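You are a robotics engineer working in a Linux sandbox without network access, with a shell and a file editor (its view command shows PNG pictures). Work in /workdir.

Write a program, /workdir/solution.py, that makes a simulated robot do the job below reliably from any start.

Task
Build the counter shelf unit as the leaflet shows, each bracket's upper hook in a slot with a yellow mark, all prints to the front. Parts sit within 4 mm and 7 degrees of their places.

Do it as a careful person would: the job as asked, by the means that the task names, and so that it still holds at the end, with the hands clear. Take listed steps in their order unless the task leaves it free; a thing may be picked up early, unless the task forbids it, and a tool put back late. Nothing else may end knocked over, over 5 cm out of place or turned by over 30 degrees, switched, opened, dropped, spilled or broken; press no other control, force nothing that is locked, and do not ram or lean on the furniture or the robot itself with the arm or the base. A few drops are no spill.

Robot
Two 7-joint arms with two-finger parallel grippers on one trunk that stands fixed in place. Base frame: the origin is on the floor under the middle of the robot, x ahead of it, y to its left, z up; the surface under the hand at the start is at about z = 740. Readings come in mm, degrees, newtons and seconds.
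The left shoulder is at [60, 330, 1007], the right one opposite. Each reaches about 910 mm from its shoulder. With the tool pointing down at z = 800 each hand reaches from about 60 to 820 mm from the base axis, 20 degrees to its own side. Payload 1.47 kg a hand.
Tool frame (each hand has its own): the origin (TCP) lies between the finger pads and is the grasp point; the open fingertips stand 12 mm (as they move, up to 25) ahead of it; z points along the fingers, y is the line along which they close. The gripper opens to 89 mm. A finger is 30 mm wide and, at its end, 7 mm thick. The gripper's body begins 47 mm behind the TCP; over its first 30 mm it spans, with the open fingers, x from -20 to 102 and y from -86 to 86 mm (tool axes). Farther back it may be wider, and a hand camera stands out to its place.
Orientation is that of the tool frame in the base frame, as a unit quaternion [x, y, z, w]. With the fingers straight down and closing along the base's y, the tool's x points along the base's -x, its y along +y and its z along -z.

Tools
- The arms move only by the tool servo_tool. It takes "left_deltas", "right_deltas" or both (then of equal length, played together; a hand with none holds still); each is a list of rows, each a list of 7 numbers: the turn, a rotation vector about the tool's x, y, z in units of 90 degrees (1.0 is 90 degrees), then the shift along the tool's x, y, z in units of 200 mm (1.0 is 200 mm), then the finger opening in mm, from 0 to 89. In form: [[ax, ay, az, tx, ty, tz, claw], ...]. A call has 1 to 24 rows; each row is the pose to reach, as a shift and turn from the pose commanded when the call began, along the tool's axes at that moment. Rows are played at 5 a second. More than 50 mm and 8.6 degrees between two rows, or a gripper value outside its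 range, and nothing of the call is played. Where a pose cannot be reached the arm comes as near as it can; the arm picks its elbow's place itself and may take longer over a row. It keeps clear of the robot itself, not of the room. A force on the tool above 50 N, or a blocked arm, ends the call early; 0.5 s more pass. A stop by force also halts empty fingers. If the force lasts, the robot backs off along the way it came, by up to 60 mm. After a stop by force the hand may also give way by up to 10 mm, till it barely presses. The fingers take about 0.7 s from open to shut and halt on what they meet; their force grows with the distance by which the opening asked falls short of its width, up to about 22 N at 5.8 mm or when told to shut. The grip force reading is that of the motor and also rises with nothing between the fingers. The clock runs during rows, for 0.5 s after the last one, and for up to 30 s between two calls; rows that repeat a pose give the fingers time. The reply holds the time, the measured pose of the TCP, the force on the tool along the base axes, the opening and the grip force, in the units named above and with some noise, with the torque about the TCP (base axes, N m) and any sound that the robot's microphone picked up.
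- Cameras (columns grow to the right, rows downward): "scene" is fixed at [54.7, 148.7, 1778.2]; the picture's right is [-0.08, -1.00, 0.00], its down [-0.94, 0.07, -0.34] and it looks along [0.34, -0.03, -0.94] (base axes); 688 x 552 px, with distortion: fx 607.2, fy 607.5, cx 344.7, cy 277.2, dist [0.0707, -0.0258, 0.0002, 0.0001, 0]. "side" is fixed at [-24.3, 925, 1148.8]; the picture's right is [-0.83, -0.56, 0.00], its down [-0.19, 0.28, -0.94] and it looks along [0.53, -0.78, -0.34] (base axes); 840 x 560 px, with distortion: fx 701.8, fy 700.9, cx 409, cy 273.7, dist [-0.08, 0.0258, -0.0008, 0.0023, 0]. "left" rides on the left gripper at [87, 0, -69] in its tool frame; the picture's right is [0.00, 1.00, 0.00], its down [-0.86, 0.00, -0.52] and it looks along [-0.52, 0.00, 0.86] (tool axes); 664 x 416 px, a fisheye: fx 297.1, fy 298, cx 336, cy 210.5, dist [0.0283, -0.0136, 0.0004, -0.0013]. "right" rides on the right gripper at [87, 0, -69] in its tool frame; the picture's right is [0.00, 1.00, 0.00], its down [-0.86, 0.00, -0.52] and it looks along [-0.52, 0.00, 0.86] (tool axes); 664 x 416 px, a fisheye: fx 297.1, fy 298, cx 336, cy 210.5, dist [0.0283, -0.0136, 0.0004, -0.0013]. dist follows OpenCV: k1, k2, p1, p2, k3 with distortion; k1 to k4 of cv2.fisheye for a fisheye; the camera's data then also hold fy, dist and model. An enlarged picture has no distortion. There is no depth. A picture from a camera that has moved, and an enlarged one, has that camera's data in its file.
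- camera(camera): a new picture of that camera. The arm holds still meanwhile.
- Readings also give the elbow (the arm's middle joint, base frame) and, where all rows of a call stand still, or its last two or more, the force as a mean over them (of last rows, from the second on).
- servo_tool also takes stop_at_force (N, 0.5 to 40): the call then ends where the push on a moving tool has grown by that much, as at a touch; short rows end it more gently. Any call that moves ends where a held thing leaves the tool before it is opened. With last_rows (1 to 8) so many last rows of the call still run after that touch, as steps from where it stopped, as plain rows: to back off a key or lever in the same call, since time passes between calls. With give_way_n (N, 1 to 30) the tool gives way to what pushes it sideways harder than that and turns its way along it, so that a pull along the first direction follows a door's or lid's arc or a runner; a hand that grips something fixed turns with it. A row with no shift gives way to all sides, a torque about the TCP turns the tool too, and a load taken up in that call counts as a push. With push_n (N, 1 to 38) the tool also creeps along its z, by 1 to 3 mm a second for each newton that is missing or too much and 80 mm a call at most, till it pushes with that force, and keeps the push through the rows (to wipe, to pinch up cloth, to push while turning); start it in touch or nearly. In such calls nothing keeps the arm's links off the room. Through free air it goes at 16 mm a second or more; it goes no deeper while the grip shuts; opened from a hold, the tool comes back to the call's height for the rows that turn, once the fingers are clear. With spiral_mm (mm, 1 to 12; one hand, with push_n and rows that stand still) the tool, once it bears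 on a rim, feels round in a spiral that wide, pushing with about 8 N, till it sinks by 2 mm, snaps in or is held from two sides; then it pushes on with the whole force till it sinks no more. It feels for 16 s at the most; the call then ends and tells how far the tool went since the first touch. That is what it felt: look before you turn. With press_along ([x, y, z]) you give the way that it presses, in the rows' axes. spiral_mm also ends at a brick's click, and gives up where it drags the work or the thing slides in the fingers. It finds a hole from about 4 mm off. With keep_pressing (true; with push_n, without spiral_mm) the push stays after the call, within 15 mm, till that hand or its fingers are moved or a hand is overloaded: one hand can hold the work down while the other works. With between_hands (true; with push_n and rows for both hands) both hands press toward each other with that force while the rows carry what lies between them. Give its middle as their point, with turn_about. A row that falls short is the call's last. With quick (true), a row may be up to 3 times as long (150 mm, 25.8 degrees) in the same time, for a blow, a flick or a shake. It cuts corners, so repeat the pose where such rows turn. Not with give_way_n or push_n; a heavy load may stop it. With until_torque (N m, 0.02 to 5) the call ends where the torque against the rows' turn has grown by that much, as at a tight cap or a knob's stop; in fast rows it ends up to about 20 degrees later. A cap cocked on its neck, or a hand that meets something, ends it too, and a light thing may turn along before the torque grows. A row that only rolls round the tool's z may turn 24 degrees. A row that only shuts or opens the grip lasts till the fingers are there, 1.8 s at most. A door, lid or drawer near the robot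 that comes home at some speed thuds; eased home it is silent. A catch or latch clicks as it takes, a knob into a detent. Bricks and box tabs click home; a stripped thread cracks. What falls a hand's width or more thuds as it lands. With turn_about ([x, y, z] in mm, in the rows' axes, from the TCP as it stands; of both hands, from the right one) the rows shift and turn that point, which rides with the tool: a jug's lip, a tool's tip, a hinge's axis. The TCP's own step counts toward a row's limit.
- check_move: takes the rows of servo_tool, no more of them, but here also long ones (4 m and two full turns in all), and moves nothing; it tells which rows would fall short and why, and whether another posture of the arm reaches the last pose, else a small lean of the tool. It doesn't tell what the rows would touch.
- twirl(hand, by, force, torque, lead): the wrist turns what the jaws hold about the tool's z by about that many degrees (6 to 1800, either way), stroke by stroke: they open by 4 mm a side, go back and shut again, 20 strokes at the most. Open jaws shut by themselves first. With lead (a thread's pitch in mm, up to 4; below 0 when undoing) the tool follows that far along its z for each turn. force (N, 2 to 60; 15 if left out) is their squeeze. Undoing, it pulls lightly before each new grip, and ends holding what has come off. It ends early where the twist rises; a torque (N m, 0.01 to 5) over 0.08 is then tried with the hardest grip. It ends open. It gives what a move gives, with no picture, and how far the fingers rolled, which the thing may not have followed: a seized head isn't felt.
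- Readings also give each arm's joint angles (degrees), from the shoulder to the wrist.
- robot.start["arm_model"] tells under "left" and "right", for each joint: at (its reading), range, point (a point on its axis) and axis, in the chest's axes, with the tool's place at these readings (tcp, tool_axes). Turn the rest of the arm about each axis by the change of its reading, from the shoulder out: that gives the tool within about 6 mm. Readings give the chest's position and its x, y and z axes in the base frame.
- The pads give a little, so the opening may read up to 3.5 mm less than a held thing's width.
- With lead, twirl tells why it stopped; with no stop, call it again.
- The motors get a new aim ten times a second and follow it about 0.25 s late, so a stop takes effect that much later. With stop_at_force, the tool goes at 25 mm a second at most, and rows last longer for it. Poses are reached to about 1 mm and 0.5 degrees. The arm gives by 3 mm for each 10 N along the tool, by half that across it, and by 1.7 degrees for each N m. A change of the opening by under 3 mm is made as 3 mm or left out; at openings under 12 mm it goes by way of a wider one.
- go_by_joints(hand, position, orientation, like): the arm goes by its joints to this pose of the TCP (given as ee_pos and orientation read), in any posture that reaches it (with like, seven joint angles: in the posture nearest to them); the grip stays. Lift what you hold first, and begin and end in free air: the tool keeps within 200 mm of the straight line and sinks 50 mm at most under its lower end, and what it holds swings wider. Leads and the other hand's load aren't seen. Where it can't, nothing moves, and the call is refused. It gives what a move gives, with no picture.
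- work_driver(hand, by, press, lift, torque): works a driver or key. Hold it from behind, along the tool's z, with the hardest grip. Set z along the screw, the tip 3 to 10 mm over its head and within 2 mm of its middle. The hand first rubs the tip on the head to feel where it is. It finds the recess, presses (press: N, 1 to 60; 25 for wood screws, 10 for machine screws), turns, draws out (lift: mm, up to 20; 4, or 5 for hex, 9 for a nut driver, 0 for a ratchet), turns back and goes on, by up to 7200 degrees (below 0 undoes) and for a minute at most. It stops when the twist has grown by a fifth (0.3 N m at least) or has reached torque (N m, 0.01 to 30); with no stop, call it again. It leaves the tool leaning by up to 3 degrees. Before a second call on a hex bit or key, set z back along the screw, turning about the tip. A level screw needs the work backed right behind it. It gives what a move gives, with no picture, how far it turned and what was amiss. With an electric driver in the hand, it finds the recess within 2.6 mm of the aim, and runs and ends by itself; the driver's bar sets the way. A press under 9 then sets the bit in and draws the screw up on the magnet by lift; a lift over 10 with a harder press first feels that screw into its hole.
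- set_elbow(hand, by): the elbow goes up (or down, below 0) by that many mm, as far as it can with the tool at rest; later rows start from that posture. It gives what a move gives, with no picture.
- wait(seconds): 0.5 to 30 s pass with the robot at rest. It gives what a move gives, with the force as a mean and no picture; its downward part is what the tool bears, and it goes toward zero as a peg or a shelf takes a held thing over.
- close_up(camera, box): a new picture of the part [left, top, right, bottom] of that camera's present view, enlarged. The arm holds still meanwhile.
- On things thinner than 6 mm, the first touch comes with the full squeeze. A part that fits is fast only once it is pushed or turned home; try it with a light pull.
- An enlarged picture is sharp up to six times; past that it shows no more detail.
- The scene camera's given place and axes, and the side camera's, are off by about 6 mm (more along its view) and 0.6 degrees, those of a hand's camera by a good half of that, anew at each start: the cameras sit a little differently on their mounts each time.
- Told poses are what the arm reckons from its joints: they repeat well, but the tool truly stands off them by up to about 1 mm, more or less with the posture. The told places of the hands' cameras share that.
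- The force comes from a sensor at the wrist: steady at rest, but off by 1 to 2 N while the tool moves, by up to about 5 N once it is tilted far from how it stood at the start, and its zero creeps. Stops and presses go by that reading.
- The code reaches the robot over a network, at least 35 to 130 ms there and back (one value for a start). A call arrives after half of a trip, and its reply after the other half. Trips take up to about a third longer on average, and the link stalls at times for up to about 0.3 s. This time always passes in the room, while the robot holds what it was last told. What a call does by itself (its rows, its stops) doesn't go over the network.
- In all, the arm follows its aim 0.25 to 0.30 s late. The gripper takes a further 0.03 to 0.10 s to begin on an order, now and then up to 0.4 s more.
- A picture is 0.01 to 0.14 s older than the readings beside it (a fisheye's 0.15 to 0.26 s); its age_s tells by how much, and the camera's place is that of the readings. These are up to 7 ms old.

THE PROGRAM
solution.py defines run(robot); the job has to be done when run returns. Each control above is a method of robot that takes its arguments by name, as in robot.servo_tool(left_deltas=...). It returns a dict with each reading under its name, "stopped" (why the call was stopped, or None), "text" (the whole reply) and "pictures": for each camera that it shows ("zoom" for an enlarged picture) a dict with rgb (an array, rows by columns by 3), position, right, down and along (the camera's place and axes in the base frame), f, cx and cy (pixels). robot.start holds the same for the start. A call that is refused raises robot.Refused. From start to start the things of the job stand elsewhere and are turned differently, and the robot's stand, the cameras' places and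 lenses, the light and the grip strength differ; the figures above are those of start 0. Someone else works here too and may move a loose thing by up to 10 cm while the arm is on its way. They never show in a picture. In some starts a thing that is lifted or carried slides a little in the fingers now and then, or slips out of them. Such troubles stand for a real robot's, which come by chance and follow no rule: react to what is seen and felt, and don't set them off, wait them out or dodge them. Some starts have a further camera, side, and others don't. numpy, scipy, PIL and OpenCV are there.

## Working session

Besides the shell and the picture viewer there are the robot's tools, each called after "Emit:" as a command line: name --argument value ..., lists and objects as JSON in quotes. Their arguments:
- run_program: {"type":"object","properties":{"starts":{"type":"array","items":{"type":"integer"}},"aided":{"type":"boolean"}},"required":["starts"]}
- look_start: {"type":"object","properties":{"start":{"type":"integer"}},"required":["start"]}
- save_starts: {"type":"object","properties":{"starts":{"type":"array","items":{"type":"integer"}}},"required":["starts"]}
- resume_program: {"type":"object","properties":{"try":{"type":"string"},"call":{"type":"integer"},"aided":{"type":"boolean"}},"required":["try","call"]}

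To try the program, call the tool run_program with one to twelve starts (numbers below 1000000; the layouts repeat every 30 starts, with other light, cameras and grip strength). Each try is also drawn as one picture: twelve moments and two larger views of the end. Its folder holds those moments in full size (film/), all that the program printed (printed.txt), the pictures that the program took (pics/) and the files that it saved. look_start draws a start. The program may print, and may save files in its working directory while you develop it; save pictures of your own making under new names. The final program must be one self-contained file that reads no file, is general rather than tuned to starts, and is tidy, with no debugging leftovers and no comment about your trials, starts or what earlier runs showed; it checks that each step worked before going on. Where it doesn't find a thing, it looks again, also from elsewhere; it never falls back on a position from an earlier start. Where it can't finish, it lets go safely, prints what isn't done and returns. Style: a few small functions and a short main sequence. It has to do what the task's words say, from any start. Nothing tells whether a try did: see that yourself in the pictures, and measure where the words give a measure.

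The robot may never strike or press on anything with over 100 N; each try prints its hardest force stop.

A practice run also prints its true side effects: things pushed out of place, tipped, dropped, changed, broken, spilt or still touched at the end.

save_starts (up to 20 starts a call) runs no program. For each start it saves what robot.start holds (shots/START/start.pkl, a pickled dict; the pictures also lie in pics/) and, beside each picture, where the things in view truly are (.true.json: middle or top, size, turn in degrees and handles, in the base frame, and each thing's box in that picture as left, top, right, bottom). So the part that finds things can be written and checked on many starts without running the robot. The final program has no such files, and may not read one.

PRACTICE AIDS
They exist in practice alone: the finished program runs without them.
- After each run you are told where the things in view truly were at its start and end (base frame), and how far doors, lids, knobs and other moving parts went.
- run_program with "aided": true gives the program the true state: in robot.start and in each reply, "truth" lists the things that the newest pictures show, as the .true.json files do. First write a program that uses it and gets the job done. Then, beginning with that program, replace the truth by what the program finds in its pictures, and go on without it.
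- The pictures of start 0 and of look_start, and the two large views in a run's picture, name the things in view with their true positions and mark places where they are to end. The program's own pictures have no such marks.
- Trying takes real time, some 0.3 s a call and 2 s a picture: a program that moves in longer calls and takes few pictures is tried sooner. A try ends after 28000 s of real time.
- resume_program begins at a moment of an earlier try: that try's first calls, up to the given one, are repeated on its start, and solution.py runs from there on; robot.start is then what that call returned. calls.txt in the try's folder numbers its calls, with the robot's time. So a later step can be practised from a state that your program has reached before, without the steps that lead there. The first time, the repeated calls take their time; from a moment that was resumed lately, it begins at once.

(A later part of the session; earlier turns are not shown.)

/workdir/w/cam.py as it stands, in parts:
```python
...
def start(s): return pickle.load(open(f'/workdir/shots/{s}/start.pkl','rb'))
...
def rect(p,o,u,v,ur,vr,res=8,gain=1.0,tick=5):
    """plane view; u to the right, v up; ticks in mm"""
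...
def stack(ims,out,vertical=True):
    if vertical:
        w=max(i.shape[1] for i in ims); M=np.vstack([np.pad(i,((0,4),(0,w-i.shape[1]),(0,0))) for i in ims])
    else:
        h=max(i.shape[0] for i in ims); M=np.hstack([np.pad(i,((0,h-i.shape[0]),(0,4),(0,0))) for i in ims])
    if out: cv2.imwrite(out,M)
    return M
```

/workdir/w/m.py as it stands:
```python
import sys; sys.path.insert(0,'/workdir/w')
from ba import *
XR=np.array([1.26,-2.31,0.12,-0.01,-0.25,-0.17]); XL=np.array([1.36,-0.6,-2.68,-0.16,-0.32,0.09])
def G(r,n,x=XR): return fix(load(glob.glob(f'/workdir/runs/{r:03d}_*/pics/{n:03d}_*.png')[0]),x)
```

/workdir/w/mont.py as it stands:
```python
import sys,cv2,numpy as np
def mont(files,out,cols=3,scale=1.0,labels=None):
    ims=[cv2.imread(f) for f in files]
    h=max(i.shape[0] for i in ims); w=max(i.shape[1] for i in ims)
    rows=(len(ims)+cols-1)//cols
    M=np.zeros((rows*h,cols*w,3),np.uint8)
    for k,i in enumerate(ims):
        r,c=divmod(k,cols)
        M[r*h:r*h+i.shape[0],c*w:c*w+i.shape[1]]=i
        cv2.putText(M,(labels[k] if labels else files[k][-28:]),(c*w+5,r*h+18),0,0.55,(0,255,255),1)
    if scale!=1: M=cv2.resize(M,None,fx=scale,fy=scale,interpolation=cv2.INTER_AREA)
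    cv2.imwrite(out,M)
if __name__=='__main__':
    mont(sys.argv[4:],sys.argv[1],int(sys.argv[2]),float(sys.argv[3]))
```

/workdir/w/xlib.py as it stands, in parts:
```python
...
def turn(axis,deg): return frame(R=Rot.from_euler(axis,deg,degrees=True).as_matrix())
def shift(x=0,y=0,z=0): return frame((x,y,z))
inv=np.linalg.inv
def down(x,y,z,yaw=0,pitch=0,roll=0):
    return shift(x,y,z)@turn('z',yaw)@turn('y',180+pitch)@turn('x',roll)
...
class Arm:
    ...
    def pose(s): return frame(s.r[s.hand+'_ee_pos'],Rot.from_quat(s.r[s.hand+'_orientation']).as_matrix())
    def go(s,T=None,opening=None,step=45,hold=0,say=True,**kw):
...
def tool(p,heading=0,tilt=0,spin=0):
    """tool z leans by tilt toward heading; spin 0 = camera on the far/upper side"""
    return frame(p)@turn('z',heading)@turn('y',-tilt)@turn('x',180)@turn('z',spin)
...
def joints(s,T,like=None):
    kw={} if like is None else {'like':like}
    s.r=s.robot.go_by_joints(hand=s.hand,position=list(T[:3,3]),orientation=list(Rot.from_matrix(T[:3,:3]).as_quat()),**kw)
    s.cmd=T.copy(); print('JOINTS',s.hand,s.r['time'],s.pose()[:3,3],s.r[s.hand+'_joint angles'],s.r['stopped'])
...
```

```bash
cd /workdir; d=$(ls -d runs/* | tail -1); cat $d/printed.txt | grep 'STOP\|JOINTS\|left_mean\|left_ft\|^left t' | cut -c1-130;  ls $d/pics/*.png | xargs -n1 basename | tr '\n' ' '; python3 w/mont.py w/m1.png 3 0.75 $(ls $d/pics/*zoom.png)
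```

```text
left t 3.0 at [ 379.7  379.7 1050. ] err [ 0.3 -0.3  0. ] [-0.11 -0.23 -0.11] F [0.2, -0.1, -0.2] o 89.0 j [-59.5, -40.9, 36.4, 13
JOINTS right 7.0 [ 380.  -200.2 1050.2] [21.1, -25.9, 0.8, 128.1, 0.3, 78.0, 1.6] None
JOINTS left 12.4 [ 450.2  330.1 1060.1] [-5.9, -17.4, 5.0, 119.3, 1.5, 78.0, -91.4] None
left t 15.0 at [633.6 359.4 901.1] err [ 0.01 -0.1  -1.1 ] [-0.01  0.16  0.23] F [0.1, -0.1, -0.3] o 40.0 j [-6.4, 23.3, 4.0, 97.4
left t 16.3 at [633.3 359.  813.6] err [ 0.37  0.25 -1.6 ] [-0.01  0.16  0.23] F [0.3, -0.1, 0.8] o 40.0 j [-6.4, 30.3, 3.9, 102.1
left t 17.5 at [633.3 359.  812.6] err [ 0.37  0.25 -0.6 ] [-0.01  0.16  0.23] F [0.0, -0.2, 0.1] o 3.8 j [-6.4, 30.3, 3.9, 102.2,
left t 20.0 at [633.5 359.3 948.9] err [0.1  0.01 1.1 ] [-0.01  0.16  0.23] F [0.2, 0.0, -0.4] o 3.8 j [-7.0, 20.9, 4.7, 92.8, -1.
left t 22.4 at [ 400.3  330.3 1049.6] err [-0.25 -0.34  0.4 ] [-0.01  0.16  0.23] F [0.0, -0.2, -0.6] o 3.8 j [-6.0, -27.3, 4.6, 1
left t 29.6 at [ 380.1  199.9 1049.8] err [0.12 0.07 0.2 ] [-0.01 -0.11  0.17] F [-0.2, -0.1, -0.6] o 3.8 j [-12.6, -30.0, 27.2, 1
left t 33.2 at [ 380.3  299.9 1049.8] err [ 0.02 -0.32  0.2 ] [-0.23  0.11 -0.05] F [0.4, -0.1, -0.7] o 3.8 j [4.4, -30.7, 0.7, 13
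left t 39.9 at [633.5 359.9 950.4] err [-0.5  -0.07 -0.4 ] [0.16 0.01 0.23] F [0.2, 0.1, -0.8] o 3.8 j [-0.4, 20.7, -3.0, 92.8, 1.
left t 41.9 at [633.  359.2 812.5] err [ 0.13  0.52 -0.2 ] [0.16 0.01 0.23] F [0.3, -0.2, -0.6] o 3.8 j [-1.1, 30.2, -2.1, 102.4, 
left t 43.1 at [633.2 359.6 812.4] err [-0.24  0.27 -0.1 ] [0.16 0.01 0.23] F [0.0, 0.0, -0.1] o 40.0 j [-1.1, 30.3, -2.1, 102.3, 
left t 44.7 at [ 632.7  359.3 1000.3] err [-0.01  0.81 -0.3 ] [0.16 0.01 0.23] F [0.3, 0.2, -0.7] o 40.0 j [-1.7, 19.3, -1.6, 86.5
left t 47.1 at [538.3 203.6 940.5] err [-0.36 -0.32 -0.5 ] [ 0.16 -0.   -0.06] F [0.1, 0.3, 0.1] o 40.0 j [8.5, 6.1, 6.5, 114.2, -
left t 49.6 at [538.2 203.9 784.9] err [-0.65 -0.21  0.1 ] [ 0.16 -0.   -0.06] F [0.2, 0.2, 0.0] o 40.0 j [8.8, 21.0, 6.0, 123.0, 
left_mean force: [0.34, 0.13, -0.2]
left_ft_torque: [-0.04, 0.03, 0.0]
left t 51.4 at [536.4 203.9 784.7] err [-0.59  1.59  0.3 ] [-0.16  0.   -0.22] F [-4.7, 0.2, 2.5] o 16.0 j [8.8, 20.9, 6.0, 123.0,
STOP stopped in row 8 (left hand): the held thing left the tool; the commanded pose is now the measured one
left t 53.4 at [540.1 203.9 842. ] err [-0.72 -2.11 -2.  ] [ 0.41  0.07 -0.06] F [-0.2, 0.1, 0.2] o 0.0 j [8.1, 14.4, 6.8, 121.1, 
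left_mean force: [0.65, 0.15, 0.48]
left_ft_torque: [-0.04, -0.04, -0.01]
left t 56.0 at [ 468.   205.7 1049.8] err [-0.    0.01  0.2 ] [-0.   -0.16 -0.06] F [-0.1, -0.2, 0.1] o 0.0 j [8.4, -10.3, 7.9, 11
left t 58.4 at [ 380.2  310.  1049.4] err [-0.05 -0.19  0.6 ] [ 0.11  0.23 -0.05] F [0.3, -0.2, 0.1] o 0.0 j [6.5, -31.2, -2.4, 13
left_mean force: [-0.03, 0.2, -0.04]
left_ft_torque: [0.02, 0.04, 0.0]
left t 65.0 at [ 379.8  199.9 1050.2] err [-0.17  0.15 -0.2 ] [ 0.08 -0.24  0.06] F [0.2, 0.2, -0.2] o 0.0 j [-8.2, -28.9, 23.9, 1
left t 71.4 at [ 466.6  205.3 1049.2] err [0.45 1.4  0.8 ] [-0.   -0.16 -0.06] F [0.1, -0.1, 0.0] o 0.0 j [1.5, -10.8, 14.2, 114.5
left t 73.7 at [536.7 202.7 840. ] err [0.6  1.25 0.  ] [-0.08 -0.08 -0.06] F [0.2, 0.0, -0.1] o 0.0 j [2.1, 14.7, 13.3, 121.4, -4
left t 75.5 at [537.2 203.1 785.3] err [0.18 0.76 0.  ] [-0.08 -0.08 -0.06] F [0.0, 0.3, -0.2] o 0.0 j [2.9, 21.2, 12.2, 122.8, -7
left t 76.7 at [532.8 202.3 784.6] err [1.13 5.13 0.7 ] [-0.49 -0.15 -0.06] F [-7.3, 0.2, 0.9] o 40.3 j [2.9, 21.0, 12.3, 123.4, -
left t 78.2 at [537.3 202.7 940.6] err [ 0.58  0.65 -0.6 ] [-0.   -0.16 -0.06] F [0.1, -0.1, -0.2] o 40.0 j [1.1, 6.2, 14.4, 114.3
000_left.png 000_right.png 000_scene.png 000_side.png 008_left.png 012_left.png 018_right.png 019_zoom.png 020_zoom.png 023_zoom.png 024_zoom.png 033_left.png 038_left.png 043_right.png 044_zoom.png 047_right.png 048_zoom.png 
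```

View /workdir/w/m1.png

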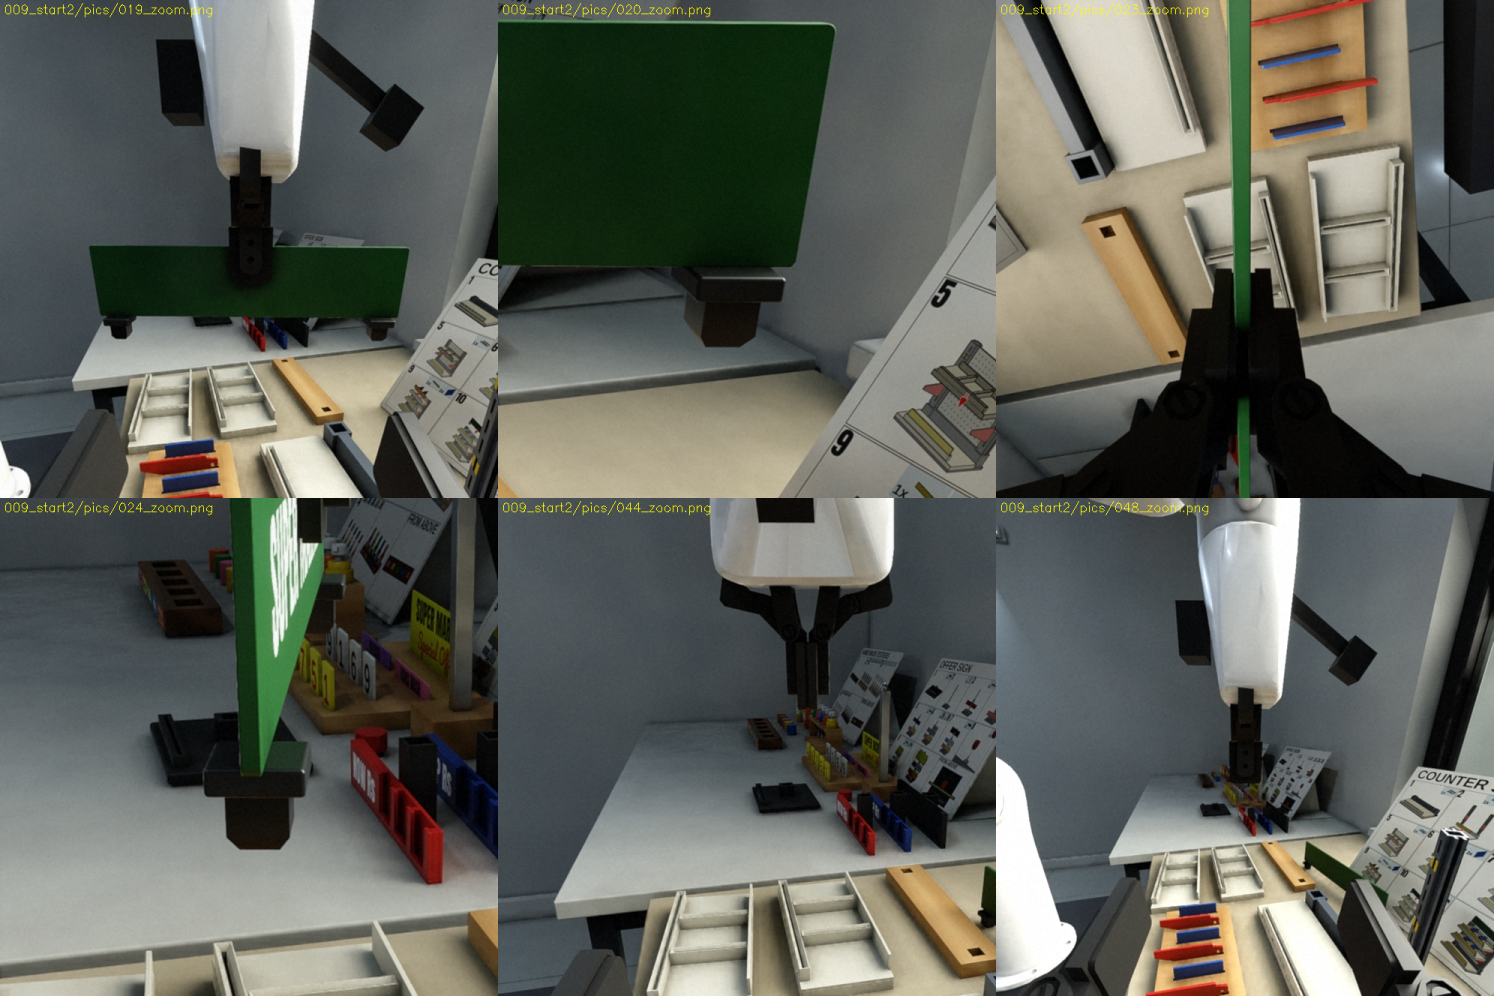

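```bash
cd /workdir; d=$(ls -d runs/* | tail -1); ls $d/film; python3 w/mont.py w/m1.png 3 0.75 $d/pics/033_left.png $d/pics/038_left.png $d/pics/043_right.png $d/film/0[7-9]*; python3 - <<'E'
import sys; sys.path.insert(0,'/workdir/w')
from m import *
c,s=np.cos(np.radians(-15)),np.sin(np.radians(-15))
u=np.array([c,s,0]); n=np.array([s,-c,0])
o=np.array([380.1,199.9,1049.8])
a=rect(G(9,20),o+2*n,u,[0,0,1],(80,130),(-80,5),res=8,gain=1.8)
b=rect(G(9,20),o+10*n,u,[0,0,1],(80,130),(-80,5),res=8,gain=1.8)
c=rect(G(9,24),np.array([380.3,299.9,1049.8])+113*n,u,[0,0,1],(-20,20),(-80,5),res=8,gain=1.8)
stack([a,b,c],'w/m2.png',False)
E
```

```text
00_0s.png
01_7s.png
02_12s.png
03_27s.png
04_33s.png
05_40s.png
06_47s.png
07_53s.png
08_58s.png
09_71s.png
10_77s.png
11_78s.png
```

View /workdir/w/m1.png

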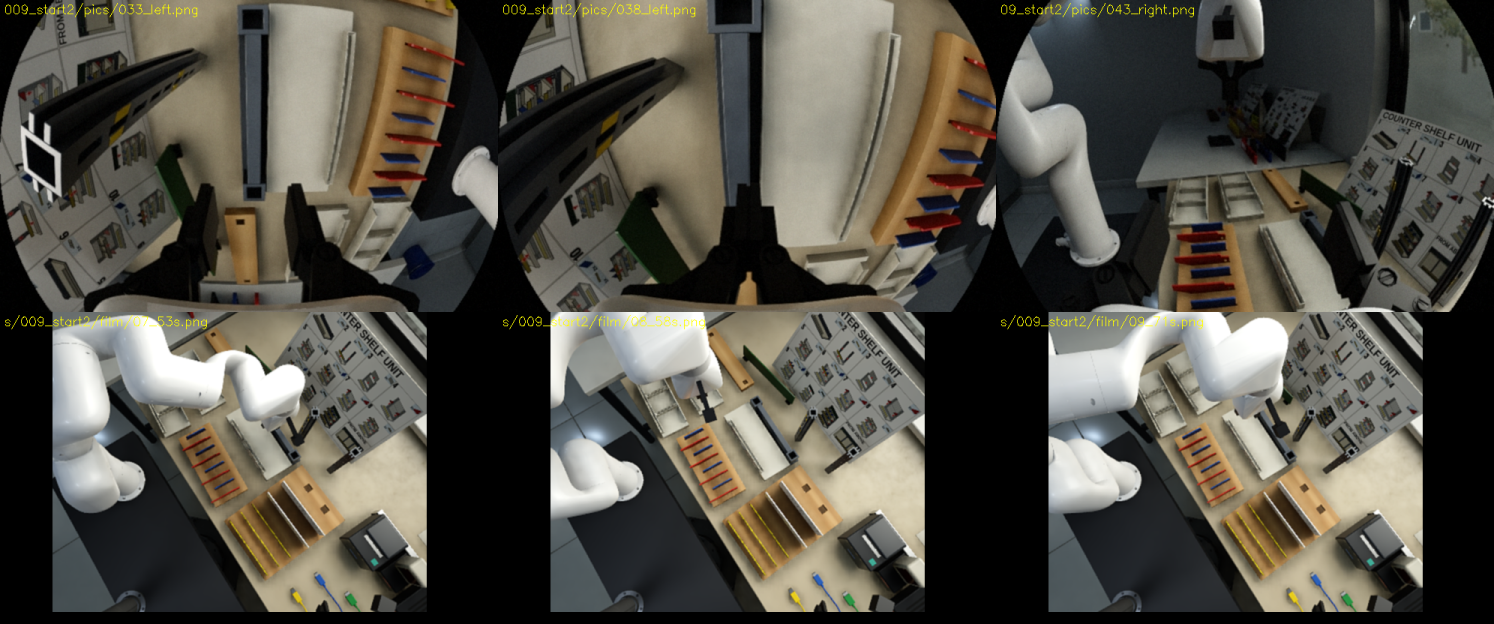

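View /workdir/w/m2.png

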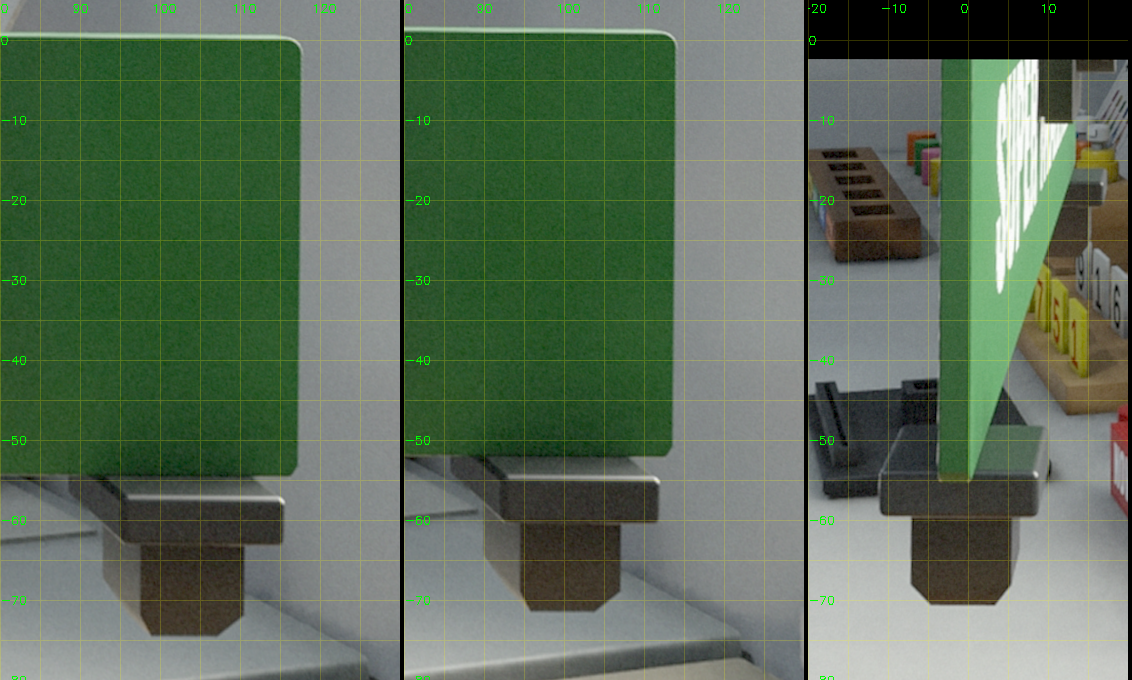

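```bash
cd /workdir; cat > w/e5.py <<'E'
def run(robot):
    L=Arm(robot,'left'); R=Arm(robot,'right')
    t=[t for t in robot.start['truth'] if t['name']=='shelf base'][0]
    R.go(down(380,-250,1050)); L.go(down(380,380,1050))
    L.joints(tool((450,330,1060),0,0,90),like=[-10,-15,0,115,0,80,-90])
    B=shift(*t['centre'][:2],740)@turn('z',t['yaw'])
    def rep(tag):
        r=L.r; T=robot.camera(camera='left')['truth']; t=[t for t in T if t['name']=='shelf base']
        print(tag,L.pose()[:3,3],r['left_mean force'] if 'left_mean force' in r else r['left_force'],r['left_ft_torque'],r['left_opening'],r['left_finger_force'],[(a['centre'],a['yaw'],a['tilt']) for a in t])
    L.go(B@down(0,49,200,yaw=180),opening=40,say=False); L.go(B@down(0,49,42,yaw=180),step=30,hold=3,say=False); L.go(opening=0,hold=3,say=False); rep('grip')
    for x in (5,15):
        L.go(B@down(x,49,42,yaw=180),step=2,hold=3,say=False); rep('drag')
    for a in (5,10,0):
        L.go(B@shift(15)@turn('z',a)@down(0,49,42,yaw=180),step=2,hold=3,say=False); rep('turn')
    for z in (44,46,49,53,60,70,90):
        L.go(B@down(15,49,z,yaw=180),step=2,hold=3,say=False); rep('lift')
E
cat w/xlib.py w/e5.py > solution.py
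```

```text
(no output)
```

Emit:
run_program --starts '[2]' --aided true

```text
start 2: the program ran to its end; ended at 40 s after 31 calls; force stops 0; side effects: su base is still touched; picture: runs/010_start2/film.png
truly, at the start (base frame, mm): shelf base middle [488.0, 205.0, 761.0], turned -92.0 degrees; slotted upright middle [622.0, 0.0, 856.0], turned 4.0 degrees; back panel middle [408.0, -47.0, 794.0], turned -88.0 degrees; slotted upright middle [602.0, 139.0, 856.0], turned -124.0 degrees; back panel middle [463.0, -45.0, 794.0], turned -88.0 degrees; shelf bracket middle [312.0, 299.0, 765.0], turned -94.0 degrees; shelf divider middle [327.0, 330.0, 764.0], turned -4.0 degrees; shelf bracket middle [307.0, 238.0, 765.0], turned -94.0 degrees; shelf divider middle [323.0, 268.0, 764.0], turned -4.0 degrees; metal shelf middle [296.0, 486.0, 757.0], turned -96.0 degrees; price fence middle [313.0, -50.0, 761.0], turned -88.0 degrees; shelf bracket middle [303.0, 176.0, 765.0], turned -94.0 degrees; shelf divider middle [318.0, 206.0, 764.0], turned -4.0 degrees; shelf bracket middle [299.0, 114.0, 765.0], turned -94.0 degrees; shelf divider middle [314.0, 144.0, 764.0], turned -4.0 degrees; metal shelf middle [427.0, 489.0, 757.0], turned -92.0 degrees
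truly, at the end (base frame, mm): shelf base middle [495.0, 194.0, 777.0], turned -92.0 degrees; slotted upright middle [622.0, 0.0, 856.0], turned 4.0 degrees; back panel middle [408.0, -47.0, 794.0], turned -88.0 degrees; slotted upright middle [602.0, 139.0, 856.0], turned -124.0 degrees; back panel middle [463.0, -45.0, 794.0], turned -88.0 degrees; shelf bracket middle [312.0, 299.0, 765.0], turned -94.0 degrees; shelf divider middle [327.0, 330.0, 764.0], turned -4.0 degrees; shelf bracket middle [307.0, 238.0, 765.0], turned -94.0 degrees; shelf divider middle [323.0, 268.0, 764.0], turned -4.0 degrees; metal shelf middle [296.0, 486.0, 757.0], turned -96.0 degrees; price fence middle [313.0, -50.0, 761.0], turned -88.0 degrees; shelf bracket middle [303.0, 176.0, 765.0], turned -94.0 degrees; shelf divider middle [318.0, 206.0, 764.0], turned -4.0 degrees; shelf bracket middle [299.0, 114.0, 765.0], turned -94.0 degrees; shelf divider middle [314.0, 144.0, 764.0], turned -4.0 degrees; metal shelf middle [427.0, 489.0, 757.0], turned -92.0 degrees
right t 1.8 at [ 378.8 -250.5 1050.3] err [ 1.2 -0.5 -0.3] [-0.11 -0.11 -0.11] F [0.0, -0.3, -0.3] o 89.0 j [22.4, -29.8, -6.6, 130.8, -3.2, 78.8, -162.8]
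left t 3.0 at [ 379.7  379.7 1050. ] err [ 0.3 -0.3  0. ] [-0.11 -0.23 -0.11] F [0.2, -0.1, -0.2] o 89.0 j [-59.5, -40.9, 36.4, 130.5, 22.9, 84.7, 147.5]
JOINTS left 8.4 [ 450.3  329.6 1060.5] [-6.0, -17.5, 5.2, 119.4, 1.5, 77.9, -91.5] None
grip [536.1 203.9 785. ] [-3.34, 0.4, 7.78] [-0.2, 0.14, -0.02] 16.0 27.9 [([488.0, 205.0, 761.0], -92.0, 0)]
drag [536.2 203.9 784.9] [-6.03, 7.01, 9.78] [0.21, 0.07, 0.08] 16.0 27.9 [([488.0, 205.0, 761.0], -92.0, 0)]
drag [536.7 199.9 783.8] [-4.19, 15.29, 9.01] [0.53, 0.08, -0.21] 16.0 28.2 [([489.0, 203.0, 761.0], -92.0, 0)]
turn [536.5 199.5 783.7] [-1.94, 8.65, 5.16] [0.42, -0.07, -0.93] 17.6 28.0 [([489.0, 203.0, 761.0], -92.0, 0)]
turn [536.9 198.8 784.2] [1.4, 3.48, 5.13] [0.45, 0.33, -1.23] 19.8 27.5 [([489.0, 203.0, 761.0], -92.0, 0)]
turn [536.4 198.  784. ] [-3.78, 12.72, 8.4] [0.31, 0.15, -0.19] 16.0 27.9 [([489.0, 203.0, 761.0], -92.0, 0)]
lift [536.4 198.  784. ] [-2.67, 11.46, 4.7] [0.36, 0.06, -0.14] 16.0 27.5 [([489.0, 203.0, 761.0], -92.0, 0)]
lift [536.4 197.7 783.9] [-0.61, 10.79, 0.52] [0.51, -0.01, -0.12] 16.0 27.9 [([489.0, 203.0, 761.0], -92.0, 0)]
lift [535.4 194.7 784. ] [2.9, 5.88, -6.19] [0.31, -0.04, -0.19] 16.0 27.9 [([488.0, 201.0, 761.0], -92.0, 0)]
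lift [534.4 192.7 785.1] [2.53, 3.67, -11.06] [0.15, -0.18, -0.32] 16.0 27.9 [([486.0, 199.0, 762.0], -93.0, 0)]
lift [536.4 189.2 799.7] [-0.13, 0.02, -16.26] [-0.01, -0.53, -0.06] 18.2 27.8 [([490.0, 195.0, 769.0], -92.0, 8)]
lift [536.8 188.5 810.3] [0.89, -0.05, -14.81] [0.03, -0.41, -0.05] 18.2 27.9 [([492.0, 194.0, 771.0], -92.0, 11)]
lift [535.6 188.3 829.9] [-0.52, -0.04, -13.55] [-0.01, -0.11, 0.07] 17.3 27.8 [([495.0, 194.0, 777.0], -92.0, 17)]
```

```bash
cd /workdir; d=$(ls -d runs/* | tail -1); cat $d/printed.txt | tail -n +4 | cut -c1-200
```

```text
grip [536.1 203.9 785. ] [-3.34, 0.4, 7.78] [-0.2, 0.14, -0.02] 16.0 27.9 [([488.0, 205.0, 761.0], -92.0, 0)]
drag [536.2 203.9 784.9] [-6.03, 7.01, 9.78] [0.21, 0.07, 0.08] 16.0 27.9 [([488.0, 205.0, 761.0], -92.0, 0)]
drag [536.7 199.9 783.8] [-4.19, 15.29, 9.01] [0.53, 0.08, -0.21] 16.0 28.2 [([489.0, 203.0, 761.0], -92.0, 0)]
turn [536.5 199.5 783.7] [-1.94, 8.65, 5.16] [0.42, -0.07, -0.93] 17.6 28.0 [([489.0, 203.0, 761.0], -92.0, 0)]
turn [536.9 198.8 784.2] [1.4, 3.48, 5.13] [0.45, 0.33, -1.23] 19.8 27.5 [([489.0, 203.0, 761.0], -92.0, 0)]
turn [536.4 198.  784. ] [-3.78, 12.72, 8.4] [0.31, 0.15, -0.19] 16.0 27.9 [([489.0, 203.0, 761.0], -92.0, 0)]
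lift [536.4 198.  784. ] [-2.67, 11.46, 4.7] [0.36, 0.06, -0.14] 16.0 27.5 [([489.0, 203.0, 761.0], -92.0, 0)]
lift [536.4 197.7 783.9] [-0.61, 10.79, 0.52] [0.51, -0.01, -0.12] 16.0 27.9 [([489.0, 203.0, 761.0], -92.0, 0)]
lift [535.4 194.7 784. ] [2.9, 5.88, -6.19] [0.31, -0.04, -0.19] 16.0 27.9 [([488.0, 201.0, 761.0], -92.0, 0)]
lift [534.4 192.7 785.1] [2.53, 3.67, -11.06] [0.15, -0.18, -0.32] 16.0 27.9 [([486.0, 199.0, 762.0], -93.0, 0)]
lift [536.4 189.2 799.7] [-0.13, 0.02, -16.26] [-0.01, -0.53, -0.06] 18.2 27.8 [([490.0, 195.0, 769.0], -92.0, 8)]
lift [536.8 188.5 810.3] [0.89, -0.05, -14.81] [0.03, -0.41, -0.05] 18.2 27.9 [([492.0, 194.0, 771.0], -92.0, 11)]
lift [535.6 188.3 829.9] [-0.52, -0.04, -13.55] [-0.01, -0.11, 0.07] 17.3 27.8 [([495.0, 194.0, 777.0], -92.0, 17)]
```

```bash
cd /workdir
cat > w/e6.py <<'E'
def run(robot):
    L=Arm(robot,'left'); R=Arm(robot,'right')
    p=R.cmd[:3,3]; R.go(down(p[0],p[1],1100),say=False); R.go(down(330,-350,1100),say=False)
    p=L.cmd[:3,3]; L.go(down(p[0],p[1],1100),say=False); L.go(down(400,330,1100),say=False)
    L.joints(tool((400,330,1100),0,0,0),like=[-10,-15,0,115,0,80,0])
    T=[t for t in robot.start['truth'] if t['name'] in('shelf bracket','shelf divider')]
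    for t in T:
        yaw=180+t['yaw']+(90 if t['name']=='shelf bracket' else 0); x,y,z=t['centre']
        def rep(tag):
            c=L.pose(); TT=[a for a in L.r['truth'] if a['name']==t['name']]
            a=min(TT,key=lambda a:np.linalg.norm(np.array(a['centre'])-c[:3,3]))
            return '%s %s y%d t%d o%.1f|'%(tag,(inv(c)@np.r_[a['centre'],1])[:3].round(0),a['yaw'],a['tilt'],L.r['left_opening'])
        L.go(down(x,y,900,yaw=yaw),opening=22,say=False); L.go(down(x,y,790,yaw=yaw),say=False); s=rep('at'); L.go(opening=0,say=False); s+=rep('grip')
        L.go(down(x,y,900,yaw=yaw),step=30,say=False); s+=rep('lift')
        L.go(down(x+100,y+150,1020,yaw=yaw),say=False); s+=rep('c1')
        L.go(down(x,y,830,yaw=yaw),say=False); s+=rep('c2')
        L.go(down(x,y,791,yaw=yaw),step=15,say=False); L.go(opening=22,say=False);L.go(down(x,y,900,yaw=yaw),say=False)
        print(t['name'][6:9],s)
E
cat w/xlib.py w/e6.py > solution.py
```

```text
(no output)
```

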